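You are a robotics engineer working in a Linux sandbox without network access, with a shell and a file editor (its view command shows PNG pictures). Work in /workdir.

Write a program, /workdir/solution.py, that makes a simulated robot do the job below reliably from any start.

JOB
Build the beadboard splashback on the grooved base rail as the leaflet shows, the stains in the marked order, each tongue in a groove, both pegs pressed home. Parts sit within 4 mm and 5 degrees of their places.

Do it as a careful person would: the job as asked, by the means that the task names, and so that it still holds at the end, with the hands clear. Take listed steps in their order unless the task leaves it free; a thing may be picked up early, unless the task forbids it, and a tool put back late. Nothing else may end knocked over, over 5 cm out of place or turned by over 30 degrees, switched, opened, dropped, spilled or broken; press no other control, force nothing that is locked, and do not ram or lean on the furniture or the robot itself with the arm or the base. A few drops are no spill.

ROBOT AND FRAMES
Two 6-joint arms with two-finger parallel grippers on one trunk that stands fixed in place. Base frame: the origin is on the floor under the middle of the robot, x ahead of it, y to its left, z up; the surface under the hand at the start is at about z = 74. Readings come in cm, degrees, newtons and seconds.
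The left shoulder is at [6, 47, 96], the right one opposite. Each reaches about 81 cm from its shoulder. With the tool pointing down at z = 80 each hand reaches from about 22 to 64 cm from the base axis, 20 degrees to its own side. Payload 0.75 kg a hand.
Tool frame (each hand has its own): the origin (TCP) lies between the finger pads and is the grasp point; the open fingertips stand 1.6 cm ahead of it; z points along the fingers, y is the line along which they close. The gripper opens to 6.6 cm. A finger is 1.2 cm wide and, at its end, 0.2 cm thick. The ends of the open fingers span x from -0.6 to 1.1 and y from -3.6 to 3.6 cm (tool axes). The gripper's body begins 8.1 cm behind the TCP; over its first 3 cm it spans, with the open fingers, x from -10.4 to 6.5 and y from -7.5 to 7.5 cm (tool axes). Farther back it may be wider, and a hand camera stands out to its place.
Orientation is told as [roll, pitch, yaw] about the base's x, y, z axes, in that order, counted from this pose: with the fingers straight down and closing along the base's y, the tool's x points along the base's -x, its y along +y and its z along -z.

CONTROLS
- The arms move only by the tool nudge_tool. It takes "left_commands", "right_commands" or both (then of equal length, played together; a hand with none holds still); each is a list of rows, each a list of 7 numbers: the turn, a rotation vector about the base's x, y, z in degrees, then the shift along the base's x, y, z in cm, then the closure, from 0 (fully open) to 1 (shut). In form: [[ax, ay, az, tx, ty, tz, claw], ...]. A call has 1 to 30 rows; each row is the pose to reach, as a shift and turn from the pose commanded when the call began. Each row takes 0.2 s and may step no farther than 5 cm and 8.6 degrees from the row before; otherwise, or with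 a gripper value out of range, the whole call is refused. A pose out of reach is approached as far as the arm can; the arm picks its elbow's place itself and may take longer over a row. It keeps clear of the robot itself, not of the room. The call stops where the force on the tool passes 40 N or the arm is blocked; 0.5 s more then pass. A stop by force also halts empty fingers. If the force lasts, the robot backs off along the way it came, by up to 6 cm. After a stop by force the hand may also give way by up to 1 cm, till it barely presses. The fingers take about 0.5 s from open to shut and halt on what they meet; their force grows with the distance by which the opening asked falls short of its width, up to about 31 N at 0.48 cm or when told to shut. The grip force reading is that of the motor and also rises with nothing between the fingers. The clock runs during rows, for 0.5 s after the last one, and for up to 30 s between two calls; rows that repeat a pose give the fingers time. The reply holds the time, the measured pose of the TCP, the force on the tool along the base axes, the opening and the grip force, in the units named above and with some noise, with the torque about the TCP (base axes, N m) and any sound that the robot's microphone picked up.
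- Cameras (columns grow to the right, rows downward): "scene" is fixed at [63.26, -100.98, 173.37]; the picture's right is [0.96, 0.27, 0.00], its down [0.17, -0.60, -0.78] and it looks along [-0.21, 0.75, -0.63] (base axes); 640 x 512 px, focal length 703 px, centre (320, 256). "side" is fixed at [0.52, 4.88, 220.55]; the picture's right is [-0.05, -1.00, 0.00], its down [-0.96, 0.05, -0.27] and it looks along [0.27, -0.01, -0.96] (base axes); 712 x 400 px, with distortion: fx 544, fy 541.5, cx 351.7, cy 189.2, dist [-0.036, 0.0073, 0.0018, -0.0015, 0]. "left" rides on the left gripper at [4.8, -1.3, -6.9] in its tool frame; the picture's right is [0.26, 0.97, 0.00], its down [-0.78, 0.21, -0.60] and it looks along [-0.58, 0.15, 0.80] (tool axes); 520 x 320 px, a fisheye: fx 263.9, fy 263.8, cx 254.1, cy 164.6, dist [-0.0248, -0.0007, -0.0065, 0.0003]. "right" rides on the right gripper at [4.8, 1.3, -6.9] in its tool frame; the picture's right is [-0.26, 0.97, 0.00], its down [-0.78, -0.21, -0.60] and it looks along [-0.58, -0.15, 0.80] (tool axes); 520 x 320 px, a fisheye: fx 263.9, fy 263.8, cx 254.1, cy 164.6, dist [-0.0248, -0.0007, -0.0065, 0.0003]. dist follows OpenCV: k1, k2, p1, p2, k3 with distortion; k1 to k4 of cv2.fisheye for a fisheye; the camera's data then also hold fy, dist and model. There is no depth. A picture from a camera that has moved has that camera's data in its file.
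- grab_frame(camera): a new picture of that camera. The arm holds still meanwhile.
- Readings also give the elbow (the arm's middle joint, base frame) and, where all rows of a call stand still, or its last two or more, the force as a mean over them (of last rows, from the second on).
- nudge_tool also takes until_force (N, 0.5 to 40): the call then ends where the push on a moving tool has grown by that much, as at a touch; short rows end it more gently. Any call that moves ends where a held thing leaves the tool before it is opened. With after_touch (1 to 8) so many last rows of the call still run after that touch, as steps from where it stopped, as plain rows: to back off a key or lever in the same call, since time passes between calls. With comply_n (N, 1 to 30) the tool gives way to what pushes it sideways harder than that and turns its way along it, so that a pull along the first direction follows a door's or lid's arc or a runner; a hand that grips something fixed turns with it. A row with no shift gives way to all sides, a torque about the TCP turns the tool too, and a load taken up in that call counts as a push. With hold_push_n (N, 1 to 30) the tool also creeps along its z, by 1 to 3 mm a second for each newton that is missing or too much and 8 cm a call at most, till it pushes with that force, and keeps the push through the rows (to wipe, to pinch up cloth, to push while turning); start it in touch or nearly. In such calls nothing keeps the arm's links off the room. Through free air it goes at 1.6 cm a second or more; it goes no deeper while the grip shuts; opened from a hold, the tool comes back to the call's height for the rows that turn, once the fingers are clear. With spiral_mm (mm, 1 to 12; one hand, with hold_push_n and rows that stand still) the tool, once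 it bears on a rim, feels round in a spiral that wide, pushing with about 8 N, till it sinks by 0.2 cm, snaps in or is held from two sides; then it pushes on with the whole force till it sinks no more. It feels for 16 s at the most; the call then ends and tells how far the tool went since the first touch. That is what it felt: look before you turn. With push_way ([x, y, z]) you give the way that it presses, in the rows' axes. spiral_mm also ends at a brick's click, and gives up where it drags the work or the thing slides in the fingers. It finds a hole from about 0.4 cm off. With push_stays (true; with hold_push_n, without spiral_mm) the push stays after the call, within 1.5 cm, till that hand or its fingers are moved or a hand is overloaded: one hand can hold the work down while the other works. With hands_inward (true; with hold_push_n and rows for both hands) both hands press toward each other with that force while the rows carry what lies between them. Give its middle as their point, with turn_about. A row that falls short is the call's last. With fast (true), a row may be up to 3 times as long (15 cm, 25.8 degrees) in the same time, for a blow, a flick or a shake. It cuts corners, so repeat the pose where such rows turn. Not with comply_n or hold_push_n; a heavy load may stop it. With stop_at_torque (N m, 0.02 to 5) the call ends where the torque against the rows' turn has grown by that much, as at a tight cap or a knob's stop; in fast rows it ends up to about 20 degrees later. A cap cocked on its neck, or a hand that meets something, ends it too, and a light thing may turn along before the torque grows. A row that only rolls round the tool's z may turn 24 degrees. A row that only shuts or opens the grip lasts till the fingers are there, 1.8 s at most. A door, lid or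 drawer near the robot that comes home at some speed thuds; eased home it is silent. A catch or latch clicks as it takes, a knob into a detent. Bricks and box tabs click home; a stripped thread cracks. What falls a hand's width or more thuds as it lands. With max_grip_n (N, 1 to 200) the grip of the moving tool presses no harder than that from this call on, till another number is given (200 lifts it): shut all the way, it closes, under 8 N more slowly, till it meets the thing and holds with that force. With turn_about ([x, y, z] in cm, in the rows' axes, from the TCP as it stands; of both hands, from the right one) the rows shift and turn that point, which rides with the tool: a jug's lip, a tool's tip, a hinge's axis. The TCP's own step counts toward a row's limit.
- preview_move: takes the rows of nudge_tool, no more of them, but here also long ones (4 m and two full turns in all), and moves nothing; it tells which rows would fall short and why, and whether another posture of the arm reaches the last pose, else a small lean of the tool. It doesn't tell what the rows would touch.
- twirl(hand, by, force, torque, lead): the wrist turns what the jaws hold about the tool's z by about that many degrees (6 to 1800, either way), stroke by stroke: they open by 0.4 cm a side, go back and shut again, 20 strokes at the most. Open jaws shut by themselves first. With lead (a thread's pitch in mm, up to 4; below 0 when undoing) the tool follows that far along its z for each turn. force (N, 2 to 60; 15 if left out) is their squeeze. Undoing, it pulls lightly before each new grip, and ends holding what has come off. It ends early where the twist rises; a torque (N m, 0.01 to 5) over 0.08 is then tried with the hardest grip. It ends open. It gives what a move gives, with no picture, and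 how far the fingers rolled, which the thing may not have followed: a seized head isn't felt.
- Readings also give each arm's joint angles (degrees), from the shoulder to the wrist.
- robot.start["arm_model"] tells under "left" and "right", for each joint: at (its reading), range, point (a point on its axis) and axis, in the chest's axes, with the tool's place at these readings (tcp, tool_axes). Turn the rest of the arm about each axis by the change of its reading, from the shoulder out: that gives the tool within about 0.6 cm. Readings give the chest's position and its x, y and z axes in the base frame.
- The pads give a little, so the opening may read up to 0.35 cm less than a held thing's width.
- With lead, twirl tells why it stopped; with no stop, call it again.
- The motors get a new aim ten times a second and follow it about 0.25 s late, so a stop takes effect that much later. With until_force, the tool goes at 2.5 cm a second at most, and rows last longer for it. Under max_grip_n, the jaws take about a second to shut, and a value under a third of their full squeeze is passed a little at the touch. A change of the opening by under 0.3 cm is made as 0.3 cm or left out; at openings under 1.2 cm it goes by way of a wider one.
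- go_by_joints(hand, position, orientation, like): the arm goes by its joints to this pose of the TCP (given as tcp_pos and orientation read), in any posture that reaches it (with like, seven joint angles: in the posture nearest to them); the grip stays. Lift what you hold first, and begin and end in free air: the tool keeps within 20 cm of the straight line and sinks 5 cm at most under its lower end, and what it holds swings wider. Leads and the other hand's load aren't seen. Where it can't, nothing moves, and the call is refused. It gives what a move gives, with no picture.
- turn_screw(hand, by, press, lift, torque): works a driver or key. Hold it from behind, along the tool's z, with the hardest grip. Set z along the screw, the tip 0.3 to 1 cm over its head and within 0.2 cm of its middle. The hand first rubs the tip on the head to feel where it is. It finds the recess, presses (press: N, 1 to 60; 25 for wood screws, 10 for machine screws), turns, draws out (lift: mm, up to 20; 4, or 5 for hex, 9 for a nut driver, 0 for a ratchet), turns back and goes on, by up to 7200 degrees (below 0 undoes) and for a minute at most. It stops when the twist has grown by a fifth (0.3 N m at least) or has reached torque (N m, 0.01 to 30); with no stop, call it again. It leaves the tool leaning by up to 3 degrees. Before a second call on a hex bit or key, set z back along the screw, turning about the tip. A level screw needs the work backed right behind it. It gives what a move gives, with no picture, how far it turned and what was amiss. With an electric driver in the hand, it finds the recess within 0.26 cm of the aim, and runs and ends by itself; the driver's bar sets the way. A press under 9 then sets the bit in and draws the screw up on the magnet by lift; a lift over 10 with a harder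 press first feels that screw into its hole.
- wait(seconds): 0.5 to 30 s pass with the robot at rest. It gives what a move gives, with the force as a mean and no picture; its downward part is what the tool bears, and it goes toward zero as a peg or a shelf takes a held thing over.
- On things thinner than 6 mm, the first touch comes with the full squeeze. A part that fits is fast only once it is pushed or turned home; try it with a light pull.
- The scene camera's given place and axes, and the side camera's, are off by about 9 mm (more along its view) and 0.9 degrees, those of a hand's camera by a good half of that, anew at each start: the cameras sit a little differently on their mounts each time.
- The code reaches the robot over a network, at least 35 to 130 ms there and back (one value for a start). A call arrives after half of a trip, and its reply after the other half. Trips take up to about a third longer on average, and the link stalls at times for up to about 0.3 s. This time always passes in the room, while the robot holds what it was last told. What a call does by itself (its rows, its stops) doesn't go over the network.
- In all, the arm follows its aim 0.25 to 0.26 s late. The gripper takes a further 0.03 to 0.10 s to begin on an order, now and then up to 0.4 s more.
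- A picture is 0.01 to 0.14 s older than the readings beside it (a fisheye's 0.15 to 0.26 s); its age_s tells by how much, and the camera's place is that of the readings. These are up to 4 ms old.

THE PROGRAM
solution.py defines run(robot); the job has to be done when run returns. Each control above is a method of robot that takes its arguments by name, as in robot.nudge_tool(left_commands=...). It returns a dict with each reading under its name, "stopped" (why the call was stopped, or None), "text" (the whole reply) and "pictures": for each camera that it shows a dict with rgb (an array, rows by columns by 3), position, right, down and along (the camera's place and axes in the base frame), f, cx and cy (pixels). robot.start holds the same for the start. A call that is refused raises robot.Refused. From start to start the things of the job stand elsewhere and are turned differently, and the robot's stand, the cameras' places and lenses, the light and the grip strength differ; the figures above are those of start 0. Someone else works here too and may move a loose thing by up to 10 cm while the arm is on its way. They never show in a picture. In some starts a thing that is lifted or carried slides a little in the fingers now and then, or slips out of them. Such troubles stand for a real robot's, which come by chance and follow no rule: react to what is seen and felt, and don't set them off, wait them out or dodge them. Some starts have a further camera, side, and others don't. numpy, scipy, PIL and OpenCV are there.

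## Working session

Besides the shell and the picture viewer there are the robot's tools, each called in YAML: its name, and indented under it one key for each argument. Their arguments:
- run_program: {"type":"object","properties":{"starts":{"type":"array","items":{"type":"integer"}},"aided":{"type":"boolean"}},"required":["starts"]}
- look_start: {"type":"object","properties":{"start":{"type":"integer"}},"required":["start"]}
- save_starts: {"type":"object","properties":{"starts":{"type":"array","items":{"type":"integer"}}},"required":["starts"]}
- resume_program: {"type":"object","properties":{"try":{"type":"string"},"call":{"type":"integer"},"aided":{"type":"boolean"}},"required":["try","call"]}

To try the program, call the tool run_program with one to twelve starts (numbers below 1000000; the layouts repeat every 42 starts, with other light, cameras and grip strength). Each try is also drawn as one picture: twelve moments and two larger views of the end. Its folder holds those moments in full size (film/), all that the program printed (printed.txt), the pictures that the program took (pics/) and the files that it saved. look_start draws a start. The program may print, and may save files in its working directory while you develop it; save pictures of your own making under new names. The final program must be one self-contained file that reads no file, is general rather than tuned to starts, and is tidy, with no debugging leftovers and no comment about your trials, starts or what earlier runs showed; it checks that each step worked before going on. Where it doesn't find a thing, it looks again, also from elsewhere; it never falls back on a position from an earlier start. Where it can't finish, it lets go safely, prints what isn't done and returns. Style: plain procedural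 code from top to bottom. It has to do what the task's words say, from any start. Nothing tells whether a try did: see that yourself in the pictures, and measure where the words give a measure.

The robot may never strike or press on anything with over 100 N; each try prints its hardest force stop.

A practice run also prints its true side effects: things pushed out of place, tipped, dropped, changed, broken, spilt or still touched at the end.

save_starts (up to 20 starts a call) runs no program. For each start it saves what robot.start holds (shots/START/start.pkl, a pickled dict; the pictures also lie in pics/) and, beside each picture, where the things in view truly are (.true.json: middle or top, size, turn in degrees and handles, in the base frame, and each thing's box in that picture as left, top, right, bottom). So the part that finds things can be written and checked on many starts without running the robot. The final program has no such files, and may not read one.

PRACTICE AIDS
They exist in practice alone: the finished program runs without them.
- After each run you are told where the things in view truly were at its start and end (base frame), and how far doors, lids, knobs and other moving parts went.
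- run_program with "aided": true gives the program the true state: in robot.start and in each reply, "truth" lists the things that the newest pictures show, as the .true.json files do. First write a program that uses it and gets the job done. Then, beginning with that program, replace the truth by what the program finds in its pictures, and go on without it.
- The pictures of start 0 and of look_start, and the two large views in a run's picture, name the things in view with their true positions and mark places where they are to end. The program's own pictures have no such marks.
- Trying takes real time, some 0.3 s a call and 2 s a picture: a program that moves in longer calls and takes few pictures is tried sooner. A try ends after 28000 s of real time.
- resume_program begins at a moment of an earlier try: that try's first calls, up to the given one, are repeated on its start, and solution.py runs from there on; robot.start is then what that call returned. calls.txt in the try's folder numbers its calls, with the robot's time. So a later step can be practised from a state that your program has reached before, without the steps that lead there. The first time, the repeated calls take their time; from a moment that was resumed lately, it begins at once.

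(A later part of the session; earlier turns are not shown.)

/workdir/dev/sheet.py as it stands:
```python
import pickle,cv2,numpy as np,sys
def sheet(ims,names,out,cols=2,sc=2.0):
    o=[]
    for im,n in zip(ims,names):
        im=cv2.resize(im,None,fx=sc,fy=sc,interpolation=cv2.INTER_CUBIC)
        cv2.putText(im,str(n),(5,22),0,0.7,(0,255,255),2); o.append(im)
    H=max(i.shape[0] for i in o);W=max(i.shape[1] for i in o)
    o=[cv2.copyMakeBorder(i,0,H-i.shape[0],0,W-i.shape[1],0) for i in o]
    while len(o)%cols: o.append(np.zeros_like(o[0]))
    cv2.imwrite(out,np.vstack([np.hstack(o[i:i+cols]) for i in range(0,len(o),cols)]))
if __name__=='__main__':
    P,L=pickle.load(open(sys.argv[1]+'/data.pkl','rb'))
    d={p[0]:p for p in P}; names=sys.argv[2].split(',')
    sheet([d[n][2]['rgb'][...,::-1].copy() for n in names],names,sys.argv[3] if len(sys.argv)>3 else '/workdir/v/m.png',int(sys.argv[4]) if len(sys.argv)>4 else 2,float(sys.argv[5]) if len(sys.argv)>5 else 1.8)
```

```bash
cd /workdir; cat src/p9_plan.py; cat dev/full.py
```

```text
# ---------------------------------------------------------------- choosing grasps

def grasps_at(centre, closing, thickness, tilts, bite, cost=0.0, turn=np.eye(4), spare=2.2):
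    """Grasps that close along the x (0) or y (1) of the thing, turned by turn; at tilt 0 the fingers point down that z.

    The fingertips go bite cm past centre, and open by spare cm more than the thickness.
    """
    square = shift(*centre) @ turn @ spin(2, (1 - closing) * np.pi / 2) @ spin(1, np.pi)
    return [Record(G=square @ spin(1, tilt * DEG) @ spin(2, flip) @ shift(-0.3, 0, bite - 1.6), thickness=thickness,
                   opening=min(thickness + spare, OPENING), cost=cost + 0.1 * abs(np.sin(tilt * DEG)))
            for tilt in tilts for flip in (0, np.pi)]


ROLLS = spin(2, np.arange(24) * 15 * DEG)
CAP_END_GRASPS = [grasp for x in (9, 13, 17, 19.5, 21, 24.5)
                  for grasp in grasps_at((x, 0, 0), 1, 3.6, np.r_[-50, -45, -40:41:10, 45, 50], 0.5, 0.03 * abs(x - 18), spare=1.8)]


def down_to_table(grasp, up, depth):
    """The grasp, moved along its fingers till the lower fingertip is just over a table that lies depth under the thing."""
    tips = apply(grasp.G, grid([-0.25, 0.9], np.array([-1, 1]) * (grasp.opening / 2 + 0.25), [1.6]))
    grasp.G = grasp.G @ shift(z=((tips @ up).min() + depth - 0.03) / -(grasp.G[:3, 2] @ up))
    return grasp


def make_grasps():
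    fan, sides = np.arange(-90, 91, 15), np.r_[-135:-44:15, 45:136:15]
    grasps = {"board": grasps_at((-0.2, 0, 6.6), 1, 1.2, fan, 1.4) + grasps_at((-0.2, 0, -6.6), 1, 1.2, fan + 180, 1.4, 0.3)
              + grasps_at((0, 0, 6.9), 0, 4.8, np.arange(-60, 61, 15), 1.1, 1.0, spare=1.2), "cap": [], "peg": []}
    for z in (-3, 1.5):
        grasps["board"] += grasps_at((-0.2, 0, z), 1, 1.2, sides, 1.2, 0.3) + grasps_at((0, 0, z), 0, 4.8, sides, 0.1, 1.0, spare=1.2)
    for kind, tongue in (("tongued post", 0.4), ("grooved post", 0.0)):
        grasps[kind] = grasps_at((0, 0, 6.6), 1, 2.6, fan, 1.2) + grasps_at((tongue / 2, 0, 6.6), 0, 3.6 + tongue, fan, 1.0, 0.4)
        for z in (-3.5, 0, 3):
            grasps[kind] += (grasps_at((0, 0, z), 1, 2.6, sides, 1.1, 0.1)
                             + grasps_at((tongue / 2, 0, z), 0, 3.6 + tongue, sides, 0.8, 0.3, spare=1.8))
        for z in (-1.5, 1.5):
            grasps[kind] += grasps_at((tongue / 2, 0, z), 0, 3.6 + tongue, sides[abs(abs(sides) - 90) < 40], -0.1, 2.0, spare=0.9)
    for x, roll in grid((-4, -2, 0, 2, 4), (-16, -8, 0, 8, 16)):
        grasps["cap"] += [down_to_table(grasp, UP, 0.9) for grasp in grasps_at(
            (x, 0, 0), 1, 3.6, np.arange(-40, 41, 10), 0.5, 0.08 * x * x + 0.07 * abs(roll), spin(0, roll * DEG), 1.6)]
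    for askew, roll in grid((-30, -15, 0, 15, 30), (-12, -6, 0, 6, 12)):
        turn, cost = inv(LYING) @ spin(2, askew * DEG), 0.04 * abs(askew) + 0.012 * roll ** 2
        found = grasps_at((0, 0, 1.3), 0, 1.6 + abs(askew) / 300, np.arange(-40, 41, 10), 0.5, cost,
                          turn @ spin(1, roll * DEG), 1.1 + abs(askew) / 60)
        if askew == roll == 0:
            found += grasps_at((0, 0, 0), 1, 3.8, np.arange(-40, 41, 10), 0.5, 0.8, turn, 1.0)
        grasps["peg"] += [down_to_table(grasp, (0, 1, 0), 0.8) for grasp in found]
    return grasps


GRASPS = make_grasps()
HEAD_GRASPS = [down_to_table(grasp, (0, 1, 0), 0.8) for roll in (-10, 0, 10) for tilt in np.arange(15, 41, 5)
               for grasp in grasps_at((0, 0, 1.3), 0, 1.6, (-tilt, tilt), 0.5, 0.06 * abs(roll) + 0.04 * max(25 - tilt, 0),
                                      inv(LYING) @ spin(1, roll * DEG), 1.1) if max(grasp.G[2, 0], grasp.G[2, 2]) < 0]
EDGE_GRASPS = [grasp for z, roll in grid((-5, 4.5), (-20, 0, 20)) for grasp in grasps_at(
    (-0.2, 0, z), 1, 1.2, np.r_[-120:-59:15, 60:121:15], -0.8, 1.5, spin(2, roll * DEG))]
BACK_OFF = np.array([shift(z=-d) for d in (0, 1, 2.5, 4, 6)])
MEETINGS = np.array([pose(turn, at) for turn in Rotation.random(400, random_state=0).as_matrix()
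                     for at in ((40, -7, 110), (40, 7, 110), (46, 0, 110))])


def grasps_for(thing):
    """The grasps for a thing; a fallen board may also be taken askew by its edge, so that it tips into the fingers."""
    return GRASPS[thing.kind] + (EDGE_GRASPS if (thing.kind, thing.where) == ("board", "table") else [])


def ill_omen(arm, u):
    """A cost for joint readings like those at which the present step has already failed."""
    return sum((0.8 * np.exp(-(np.nan_to_num(norm(u - posture, axis=-1)) / (30 * DEG)) ** 2) for posture in arm.failed_at),
               np.zeros(u.shape[:-1]))


def stroke_costs(arm, tools, openings, things):
    """For rows of tool poses (ways by poses): how strained and cramped each way is; infinite if it cannot be gone."""
    u = solve(arm, tools)
    costs = np.where((abs(np.diff(u, axis=1)) < 50 * DEG).all((1, 2)), strain(u).max(1) + ill_omen(arm, u).max(1), np.inf)
    costs[tools[:, 0, 2, 3] - 9 * tools[:, 0, 2, 2] < TABLE + 2] = np.inf
    for opening in np.unique(openings):
        good = np.nonzero(np.isfinite(costs) & (np.array(openings) == opening))[0]
        if len(good):
            least = clearance(arm, u[good].reshape(-1, 6), opening, things).reshape(2, len(good), -1).min(2)
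            costs[good] += np.where(least > 0.15, 2 * np.maximum(0, 1 - least) ** 2, np.inf).sum(0)
    return costs


def handling_costs(arm, thing, grasps, way, things=None):
    """What it takes, with each grasp, to close on or let go of the thing at way[0] and to move it along the way."""
    things = obstacles(thing) if things is None else things
    G = np.array([g.G for g in grasps])
    stand_in = Record(T=way[0], shape=thing.shape)
    costs = stroke_costs(arm, (way[0] @ G)[:, None] @ BACK_OFF, [g.opening for g in grasps], things + [stand_in])
    good = np.nonzero(np.isfinite(costs))[0]
    if len(good):
        costs[good] = np.maximum(costs[good], stroke_costs(arm, way[None] @ G[good, None],
                                                           [grasps[k].thickness for k in good], things))
    return costs + [g.cost for g in grasps]


def reach_costs(arm, grasps, poses):
    """How well the arm reaches each grasp (rows) with the thing at each of the poses (columns)."""
    costs = []
    for grasp in grasps:
        tools = poses @ grasp.G
        u = joints_for(arm, tools)
        costs.append(strain(u) + ill_omen(arm, u) + 0.4 * (1 + tools[:, 2, 2]) ** 2)
    return np.array(costs)


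def sharing_costs(giver, grasp, taker, grasps, margin):
    """How close the giver's hand, holding with grasp, comes to the taker's with each of its grasps."""
    balls = hand_balls(taker, 5.5)
    hands = np.array([g.G for g in grasps])[:, None] @ BACK_OFF[::4]
    givers = [Record(T=grasp.G @ back, shape=hand_shape(giver, grasp.opening)) for back in BACK_OFF[::4]]
    least = room(apply(hands, balls[:, :3]).reshape(len(grasps), -1, 3), np.tile(balls[:, 3], 2), givers)
    return np.where(least > margin, 2 + 0.5 * (AMPLE - least) + 6 * np.maximum(0, 1 - least), np.inf) + [g.cost for g in grasps]


def handover_costs(giver, grasp, reach, plan, level, margin=1.0):
    """Costs (the taker's grasps by meeting places) of going on after a handover from this grasp."""
    taker = other(giver)
    onward = plan.onward[level][taker.name]
    good = np.nonzero(np.isfinite(onward[:plan.square]))[0]
    costs = np.full((len(onward), len(MEETINGS)), np.inf)
    if len(good) and np.isfinite(reach).any():
        sharing = sharing_costs(giver, grasp, taker, [plan.grasps[k] for k in good], margin)
        costs[good] = (onward[good] + sharing)[:, None] + plan.reach[taker.name][good] + reach
    return costs


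def way_costs(arm, thing, grasps, plan):
    return np.array([handling_costs(arm, thing, grasps, way) + extra for way, extra in zip(plan.ways, plan.extras)])


def make_plan(thing, ways, extras, grasps=None):
    """What it takes, for each arm and grasp, to bring the thing in by the best of several ways.

    A way is a row of the thing's poses from its end back; extras are the ways' own costs. Entry n of onward
    holds the costs with up to n handovers; with a list of grasps given, there are none.
    """
    plan = Record(grasps=grasps or grasps_for(thing), square=len(GRASPS[thing.kind]), ways=ways, extras=extras, reach={},
                  levels=1 if grasps else 3)
    plan.onward = [{arm.name: way_costs(arm, thing, plan.grasps, plan).min(0) for arm in state.arms}]
    return plan


def allow_handovers(plan, count):
    """Extends the plan to so many handovers."""
    plan.reach = plan.reach or {arm.name: reach_costs(arm, plan.grasps, MEETINGS) for arm in state.arms}
    while len(plan.onward) <= count:
        level = len(plan.onward) - 1
        plan.onward.append({arm.name: np.minimum(plan.onward[level][arm.name], [
            handover_costs(arm, g, reach, plan, level).min() for g, reach in zip(plan.grasps, plan.reach[arm.name])])
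            for arm in state.arms})


def raised(T, heights=(0, 2, 4.5)):
    return np.array([shift(z=height) @ T for height in heights])


def choose_pick(thing, plan):
    """The arm and the grasp with which to pick the thing up."""
    picks = {arm.name: handling_costs(arm, thing, plan.grasps, raised(thing.T)) for arm in state.arms}
    for level in range(plan.levels):
        if level:
            allow_handovers(plan, level)
        totals = np.array([picks[arm.name] + plan.onward[level][arm.name] for arm in state.arms])
        if totals.min() < (np.inf if level == plan.levels - 1 else 4.5 + 4 * level):
            k, g = np.unravel_index(totals.argmin(), totals.shape)
            return state.arms[k], plan.grasps[g]
    raise Setback(f"no grasp brings the {thing.kind} to its place")


def choose_poke(face, half, past, leans, stroke, things, onward=()):
    """An arm, a pose in which its shut fingertips touch a face that is to be pushed along its z, and the cost.

    The face has the half sizes half; the tips reach past cm beyond its middle and start stroke cm before it.
    From there they must be able to go on by each of the shifts in onward.
    """
    tips = np.concatenate([grid(np.linspace(low, high, 4), np.linspace(-thick, thick, 5), [z]) for z in np.arange(-1.5, 1.7, 0.1)
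                           for low, high, thick in [(0.36 * z - 0.68, 1.05 - 0.25 * z, 0.93 - 0.43 * z)]])
    angles = grid(np.arange(0, 360, 15), leans, np.arange(0, 360, 30)) * DEG
    tools = spin(2, angles[:, 0]) @ spin(1, angles[:, 1]) @ spin(2, angles[:, 2]) @ shift(-0.25, 0, past - 1.6)
    points = apply(tools, tips)
    tools[:, 2, 3] -= np.where((abs(points[..., :2]) < half).all(2), points[..., 2], -9).max(1)
    stations = [face @ shift(z=-back) for back in (stroke, stroke / 2, 0, -0.5)] + [shift(*move) @ face for move in onward]
    strokes = np.array(stations) @ tools[:, None]
    costs = np.array([stroke_costs(arm, strokes, np.zeros(len(tools)), things) + 0.6 * angles[:, 1] ** 2
                      + np.minimum(strain(solve(arm, face @ shift(z=2.5) @ tools)), 3) for arm in state.arms])
    k, best = np.unravel_index(costs.argmin(), costs.shape)
    return state.arms[k], strokes[best, 2], costs.min()


import traceback as _tb
def _d(x):
    if hasattr(x,'kind'): return f'{x.kind}{"/"+x.stain if getattr(x,"stain",None) else ""}@{apply(inv(state.fixture.T),x.T[:3,3]).round(1)}'
    if hasattr(x,'shoulder'): return x.name
    if isinstance(x,list) and x and hasattr(x[0],'shoulder'): return '+'.join(a.name for a in x)
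    return x if np.isscalar(x) else '.'
def logged(name):
    f=globals()[name]
    def g(*a,**k):
        say('>',name,*[_d(x) for x in a])
        try: return f(*a,**k)
        except Exception as e:
            if not getattr(e,'told',0): e.told=1; DEV.bad=getattr(DEV,'bad',[])+[f'{DEV.t:.0f}s {e}']; say('  !!',name,type(e).__name__,e,[f'{x.name}:{x.lineno}' for x in _tb.extract_tb(e.__traceback__)[1:]])
            raise
    g.__name__=name; globals()[name]=g
for _n in 'build free_hands stand_post set_board put_cap set_peg park_cap park_post park_peg sweep_peg rack_again search recover hand_over pick_up press_down push_board take_peg start_peg settle_groove settle_tongue lay_down set_aside put_down take_cap'.split(): logged(_n)
_att=attempt
DEV.depth=0; DEV.step=0
def attempt(action,thing,*d):
    if DEV.depth==0: DEV.step+=1; save_state(f's{DEV.step:02d}')
    DEV.depth+=1
    try: return _att(action,thing,*d)
    finally: DEV.depth-=1
_stock=take_stock
def take_stock():
    m=_stock(); say('marks',m); say('things',*[_d(t)+':'+t.where for t in state.things]); state.marks=m; return m
_insp=inspect
def inspect(t,g,s):
    r=_insp(t,g,s); say('inspect',t.kind,np.array(r)); return r
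_ttf=turn_to_fit
def turn_to_fit(*a): r=_ttf(*a); say('turned',r); return r
_ig=is_gone
def is_gone(s,t):
    r=_ig(s,t)
    if r: say('GONE',_d(t),dump(s,[t],'gone'))
    return r
_fot=find_on_table
def find_on_table(s,t,fallen=False):
    if fallen and t.kind!='peg' and len(s)<5:
        rb=state.robot; state.robot=None; _pk.dump((state,[vars(x) for x in s],[x is t for x in state.things].index(True)),open(f'search{DEV.n+1:03d}.pkl','wb')); state.robot=rb
    q=DEV.quiet; DEV.quiet=True; r=_fot(s,t,fallen); DEV.quiet=q; say('find',_d(t),r,t.T[2,:3],[dump(x,[t],'found') for x in nearest_shots(s,t,1)]); return r
_gs=groove_shade
def groove_shade(s,t,side):
    r=_gs(s,t,side); say('groove',side,r,dump(s,[t],'groove')); return r
_sf=set_fingers
def set_fingers(arms,o):
    e=[gap(tool_pose(a),aimed_pose(a))*D6 for a in arms]; ch=arms[0].opening!=o; _sf(arms,o)
    if o==0 and ch and arms[0].width>.05: say('  shut',*e,[a.width for a in arms])
_fr=find_route
def find_route(arm,goal):
    p=_fr(arm,goal)
    if p is None: say('  no route',arm.name,arm.joints/DEG,goal/DEG,free_way(arm,np.array([arm.joints,goal])))
    else:
        c=free_way(arm,p)
        if c.min()<.4: say('  tight',arm.name,len(p),c[:12],c[-4:])
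    return p
_fo=follow
def follow(arms,way,*a):
    r=_fo(arms,way,*a); say('  follow',r,*[gap(tool_pose(a)@a.grip,way[0])*D6 for a in arms],arms[0].wrench[:3]); return r
_fh=find_hole
def find_hole(s,n):
    r=_fh(s,n); say('  hole',apply(inv(n),r),[dump(x,[state.fixture,holders()[0].held],'hole') for x in s]); return r
_cu=come_up
def come_up(arm,T,way,*a):
    r=_cu(arm,T,way,*a); DEV.press=(T,way); say('  come_up',arm.name,f'{r:.2f}',arm.wrench[:3]); return r
_gl=glide
def glide(arms,paths,pace=3.0,touching=False):
    r=_gl(arms,paths,pace,touching)
    if __import__('sys')._getframe(1).f_code.co_name=='press_down': say('  press',gap(tool_pose(arms[0]),DEV.press[0])*D6,arms[0].wrench[:3])
    return r
_ri=rub_in
def rub_in(arm,T,way,*a):
    _ri(arm,T,way,*a); say('  rub',gap(tool_pose(arm),T)[:3]@way,-arm.wrench[:3]@way)
_sa=steady_at
def steady_at(arm,T):
    r=_sa(arm,T); say('  steady',apply(arm.held.T,PEG_TIP)-apply(T,PEG_TIP),'aim',(r-T)[:3,3],'tilt',off_place(arm.held.T,T)[2]); return r
_pu=pick_up
def pick_up(arms,thing,grasps):
    if thing.kind=='peg':
        g=grasps[0]; c,x=g.G[:3,1],g.G[:3,0]
        say('  peggrasp',round(np.degrees(np.arctan2(abs(c[2]),abs(c[0])))),round(np.degrees(np.arcsin(abs(c[1])))),round(np.degrees(np.arcsin(x[1]))))
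    _pu(arms,thing,grasps)
_run=run
def run(robot):
    t0=time.process_time()
    try: _run(Spy(robot))
    finally: say('end cpu',time.process_time()-t0,'rss',__import__('resource').getrusage(0).ru_maxrss//1024); print(str(getattr(DEV,'bad',[]))[:500])
_fas=fit_at_seat
def fit_at_seat(shots,thing,seat):
    r=_fas(shots,thing,seat); w=np.concatenate([s.wood[cover(s,[thing],-.1)&(s.usable>0)] for s in shots]); say('  wood',thing.kind,thing.stain,f'{r:.2f} {w.mean():.2f}',w.size); return r
logged('drag_clear')
```

```bash
cd /workdir; grep -v "^.\{0,12\}  fit\|^.\{0,14\}fit " runs/034_start168/log.txt | cut -c1-220 | head -150
```

```text
[0s c0] > build .
[52s c26] find cap@[  0.  -12.    1.1] True [-0.    0.01  1.  ] [1]
[52s c26] find grooved post@[ 16.  -20.3   1.3] True [-0.  1.  0.] [2]
[52s c26] find grooved post@[-19.7 -19.4   1.3] True [ 0.  1. -0.] [3]
[52s c26] find peg@[12.1 -5.9  0.8] True [-0.  1. -0.] [4]
[52s c26] find peg@[-7.7 -4.3  0.8] True [ 0.  1. -0.] [5]
[66s c28] saved s01
[66s c28] > settle_groove grooved post@[ 16.  -20.3   1.3]
[69s c30] groove -1.0 0.25117874 7
[69s c30] saved s02
[69s c30] > settle_tongue tongued post@[-19.7 -19.4   1.3]
[77s c34] turned False
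[77s c34] marks ['bare', 'honey', 'bare', 'honey', 'walnut', 'walnut', 'honey', 'bare', 'honey', 'bare']
[77s c34] things fixture@[-0.  0. -0.]:fixed board/honey@[-36.5 -19.7   8.5]:rack board/bare@[-34.1 -14.1   8.5]:rack board/walnut@[-36.5  -8.5   8.5]:rack board/bare@[-34.1  -2.9   8.5]:rack board/honey@[-36.5   2.7   8
[77s c34] saved s03
[77s c34] saved s04
[77s c34] > sweep_peg board/honey@[-36.5 -19.7   8.5] peg@[-7.7 -4.3  0.8]
[84s c35] > pick_up left board/honey@[-36.5 -19.7   8.5] .
[94s c41]   shut [-0.05  0.12 -0.03  0.1   0.01  0.26] [1.08]
[127s c52] > search peg@[-2.2 -3.9  8.3]
[141s c59] find peg@[ 0.4 -4.2  0.8] True [-0.  1. -0.] [17]
[141s c59] > hand_over left . .
[182s c72]   shut [ 0.16 -0.07 -0.09 -0.03  0.12  0.18] [1.08]
[191s c75] > hand_over right . .
[219s c88]   shut [0.08 0.06 0.11 0.02 0.17 0.11] [1.08]
[264s c103] > search peg@[ 5.9 -3.9  8.3]
[285s c110] find peg@[ 8.8 -4.1  0.8] True [ 0.  1. -0.] [26]
[285s c110] > hand_over left . .
[324s c122]   shut [ 0.12 -0.02 -0.07 -0.28  0.16 -0.01] [1.08]
[334s c125] > hand_over right . .
[352s c136]   shut [ 0.08  0.09 -0.02 -0.17 -0.26  0.23] [4.76]
[396s c151] > search peg@[ 3.2 -3.9  8.3]
[421s c159] find peg@[ 0.  -4.1  0.8] True [-0.  1. -0.] [37]
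[421s c159]   tight left 145 [3. 3. 3. 3. 3. 3. 3. 3. 3. 3. 3. 3.] [0.52 0.31 0.08 0.08]
[464s c170] > search peg@[-5.5 -3.9  8.3]
[483s c177] find peg@[-8.4 -4.2  0.8] True [-0.  1. -0.] [40]
[483s c177] > hand_over left . .
[518s c189]   shut [ 0.05 -0.05 -0.   -0.11 -0.04 -0.07] [1.08]
[523s c192] > hand_over right . .
[549s c204]   shut [-0.13  0.08  0.09  0.08 -0.39 -0.19] [1.08]
[593s c219] > search peg@[-2.6 -4.2  8.3]
[608s c226] find peg@[ 0.  -4.1  0.8] True [-0.  1. -0.] [53]
[608s c226] > hand_over left . .
[646s c239]   shut [-0.    0.09 -0.03 -0.05 -0.12 -0.14] [1.08]
[655s c242] > hand_over right . .
[683s c255]   shut [ 0.02  0.02 -0.11 -0.13  0.27 -0.18] [1.08]
[727s c270] > search peg@[ 5.5 -3.9  8.3]
[749s c277] find peg@[ 8.2 -4.1  0.8] True [ 0.  1. -0.] [62]
[749s c277] > hand_over left . .
[782s c289]   shut [ 0.07 -0.01 -0.02  0.    0.14  0.47] [1.08]
[813s c301] > search peg@[13.7 -3.9  8.3]
[837s c309] find peg@[13.7 -3.9  8.3] False [ 0. -0.  1.] [68]
[892s c336] find peg@[11.6 -8.2  0.8] True [ 0.  1. -0.] [69]
[892s c336] > rack_again board/honey@[ 11.6 -18.5  19.7]
[892s c336]   !! rack_again Setback the board cannot be brought in as it is held ['rack_again:2267', 'fetch:1677']
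[892s c336] > recover
[892s c336] > rack_again board/honey@[ 11.6 -18.5  19.7]
[892s c336]   !! rack_again Setback the board cannot be brought in as it is held ['rack_again:2267', 'fetch:1677']
[892s c336] > recover
[892s c336] > set_aside board/honey@[ 11.6 -18.5  19.7]
[892s c336] > rack_again board/honey@[ 11.6 -18.5  19.7]
[892s c336]   !! rack_again Setback the board cannot be brought in as it is held ['rack_again:2267', 'fetch:1677']
[892s c336] > recover
[892s c336] > rack_again board/honey@[ 11.6 -18.5  19.7]
[892s c336]   !! rack_again Setback the board cannot be brought in as it is held ['rack_again:2267', 'fetch:1677']
[892s c336] > recover
[892s c336] > rack_again board/honey@[ 11.6 -18.5  19.7]
[892s c336]   !! rack_again Setback the board cannot be brought in as it is held ['rack_again:2267', 'fetch:1677']
[892s c336] > recover
[892s c336] > set_aside board/honey@[ 11.6 -18.5  19.7]
[892s c336] > rack_again board/honey@[ 11.6 -18.5  19.7]
[892s c336]   !! rack_again Setback the board cannot be brought in as it is held ['rack_again:2267', 'fetch:1677']
[892s c336] > recover
[892s c336] > rack_again board/honey@[ 11.6 -18.5  19.7]
[892s c336]   !! rack_again Setback the board cannot be brought in as it is held ['rack_again:2267', 'fetch:1677']
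[892s c336] > recover
[892s c336] > rack_again board/honey@[ 11.6 -18.5  19.7]
[892s c336]   !! rack_again Setback the board cannot be brought in as it is held ['rack_again:2267', 'fetch:1677']
[892s c336] > recover
[892s c336] > set_aside board/honey@[ 11.6 -18.5  19.7]
[892s c336] > rack_again board/honey@[ 11.6 -18.5  19.7]
[892s c336]   !! rack_again Setback the board cannot be brought in as it is held ['rack_again:2267', 'fetch:1677']
[892s c336] > recover
[892s c336] > rack_again board/honey@[ 11.6 -18.5  19.7]
[892s c336]   !! rack_again Setback the board cannot be brought in as it is held ['rack_again:2267', 'fetch:1677']
[892s c336]   !! build GiveUp the board cannot be brought in as it is held ['build:2449', 'attempt:2597', 'attempt:2382', 'ready_peg:2438', 'attempt:2597', 'attempt:2392']
[892s c336] > free_hands
[892s c336] > set_aside board/honey@[ 11.6 -18.5  19.7]
[892s c336] > rack_again board/honey@[ 11.6 -18.5  19.7]
[892s c336]   !! rack_again Setback the board cannot be brought in as it is held ['rack_again:2267', 'fetch:1677']
[892s c336] > put_down right
[918s c337] TEXT ["right hand out of reach, approached as far as the arm can: row 12 (row 12: the arm would meet the robot's body; short by 0.8 cm and 0.0 degrees)", "right joints allow a turn about the tool's z of: [120
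[920s c339] TEXT ["right hand out of reach, approached as far as the arm can: row 2 (row 2: the arm would meet the robot's body; short by 0.5 cm and 0.0 degrees)", "right joints allow a turn about the tool's z of: [120.0
[920s c339]   !! put_down Setback the arm did not get where it was sent ['put_down:2288', 'let_go:1590', 'back_off:1585', 'straight:883', 'glide:2643', 'glide:844', 'send:824']
[921s c340]   tight right 97 [-1.95 -1.6  -1.25 -0.91 -0.57 -0.23  0.1   0.43  0.78  1.17  1.57  1.98] [3. 3. 3. 3.]
[927s c341] end cpu 94.99662784 rss 346
```

```bash
cd /workdir; ls runs/034_start168 | head -30; cat dev/common.py; cat dev/v2.py; grep -h "find peg" runs/*_start{0,42,84,126}/log.txt 2>/dev/null | head; python3 dev/v2.py 3 1.0 34/168:5 34/168:17 34/168:26 34/168:37 34/168:62 34/168:69
```

```text
calls.txt
f001.jpg
f002.jpg
f003.jpg
f004.jpg
f005.jpg
f006.jpg
f007.jpg
f008.jpg
f009.jpg
f010.jpg
f011.jpg
f012.jpg
f013.jpg
f014.jpg
f015.jpg
f016.jpg
f017.jpg
f018.jpg
f019.jpg
f020.jpg
f021.jpg
f022.jpg
f023.jpg
f024.jpg
f025.jpg
f026.jpg
f027.jpg
f028.jpg
f029.jpg
import pickle,json,time,sys,glob
sys.path.insert(0,'/workdir/dev')
from sheet import sheet
for f in sorted(glob.glob('/workdir/src/p*.py')): exec(compile(open(f).read(),f,'exec'))
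np.set_printoptions(precision=2,suppress=True,linewidth=200)
D6=np.r_[1,1,1,1/DEG,1/DEG,1/DEG]
def drawn(shot,things,sc=1.5,mask=False):
    im=np.clip(shot.rgb[...,::-1],0,255).astype(np.uint8)
    if mask: im[shot.usable==0,0]=120
    im=cv2.resize(im,None,fx=sc,fy=sc,interpolation=cv2.INTER_CUBIC)
    for t in things:
        P,uv,n,plain,w=outline(shot,t)
        for u,s in zip(uv,plain): cv2.circle(im,tuple(int(x) for x in ((u+.5)*sc-.5)*16),10,(0,255,0) if s else (255,80,0),-1,cv2.LINE_AA,4)
    return im
def truth_pose(x):
    n=x['name']; a=x['yaw']*DEG; c=x['centre']
    if 'board' in n: return 'board',shift(*c)@spin(2,a)
    if 'post' in n: return n,shift(*c)@spin(2,a)@spin(0,np.pi/2)@shift(-.2*(n[0]=='t'))
    if 'cap' in n: return 'cap',shift(*c)@spin(2,a)
    if 'peg' in n: return 'peg',shift(*c)@spin(2,a)@spin(0,np.pi/2)
    return None,None
def world_from_truth(tr,loose=True):
    b=np.array([x['centre'] for x in tr if 'board' in x['name']]); dx=round(b[:,0].min()-29.8); dy=round(b[:,1].max()-35.5)
    state.things=[]; state.fixture=add_thing('fixture',shift(49.5+dx,-1+dy,74)@spin(2,-np.pi/2),'fixed')
    for x in tr:
        k,T=truth_pose(x)
        if k and (loose or k=='board'): add_thing(k,T,'rack' if k=='board' else 'table').stain=x['name'].split()[0]
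    return dx,dy
def truth_of(s): return json.load(open(f'/workdir/shots/{s}/pics/000_side.true.json'))['things']
def fake_world(s):
    st=pickle.load(open(f'/workdir/shots/{s}/start.pkl','rb'))
    state.arms=[make_arm(st,h) for h in('left','right')]
    for a in state.arms:
        begin_calibration(a,st['pictures'][a.name]); a.joints=a.aim=np.array([-8*a.side,-5,85,0,85,0])*DEG
    return world_from_truth(truth_of(s))
def gname(g):
    z=g.G[:3,2]; t=np.degrees(np.arctan2(z[1-g.closing],-z[2])); return f"{'EF'[g.closing]}z{(g.G[2,3]):.0f}t{t:.0f}"

def load_survey(f):
    d=pickle.load(open(f,'rb')); place_fixture(d['fixture']); shots=[]
    for r in d['rec']:
        s=make_shot(r['pic'],r['gains']); s.T=r['T']; hide(s,r['usable']==0); s.share=r['share']; s.rec=r; shots.append(s)
    return d,shots
SURVEYS=sorted(glob.glob('/workdir/runs/*/survey.pkl'))
from PIL import Image
def load_pic(f):
    p=json.load(open(f[:-4]+'.json')); p['rgb']=np.array(Image.open(f).convert('RGB')); return p
def load_st(f):
    s,n=pickle.load(open(f,'rb')); vars(state).update(vars(s))
    for t in state.things: t.shape=SHAPES[t.kind]
def pic_files(d):
    calls=[l.split() for l in open(f'/workdir/runs/{d}/calls.txt') if l[0].isdigit()]; out={}; k=0
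    for c in calls:
        k+=1
        if c[-1]=='grab_frame': out[int(c[0])]=None
    fs=sorted([f for f in glob.glob(f'/workdir/runs/{d}/pics/*.png') if not f.split('/')[-1].startswith('000')],key=lambda f:int(f.split('/')[-1].split('_')[0]))
    return dict(zip(list(out)[::-1],fs[::-1]))
import sys,cv2,numpy as np,glob
ims=[]
for a in sys.argv[3:]:
    r,rest=a.split('/'); s,n=rest.split(':'); im=cv2.imread(f'/workdir/runs/{int(r):03d}_start{s}/f{int(n):03d}.jpg'); cv2.putText(im,a,(5,40),0,.6,(0,255,255),1,cv2.LINE_AA); ims.append(im)
c=int(sys.argv[1]); sc=float(sys.argv[2])
while len(ims)%c: ims.append(ims[0]*0)
m=np.vstack([np.hstack(ims[i:i+c]) for i in range(0,len(ims),c)]); cv2.imwrite('/workdir/v/m.png',cv2.resize(m,None,fx=sc,fy=sc,interpolation=cv2.INTER_AREA))
[50s c26] find peg@[12.1 -5.9  0.8] True [4]
[50s c26] find peg@[-7.7 -4.3  0.8] True [5]
[118s c53] find peg@[-8.2 -4.1  0.8] True [15]
[51s c26] find peg@[12.1 -5.9  0.8] True [-0.  1. -0.] [4]
[51s c26] find peg@[-7.7 -4.3  0.8] True [ 0.  1. -0.] [5]
[54s c26] find peg@[12.1 -5.9  0.8] True [-0.  1. -0.] [4]
[54s c26] find peg@[-7.7 -4.3  0.8] True [ 0.  1. -0.] [5]
```

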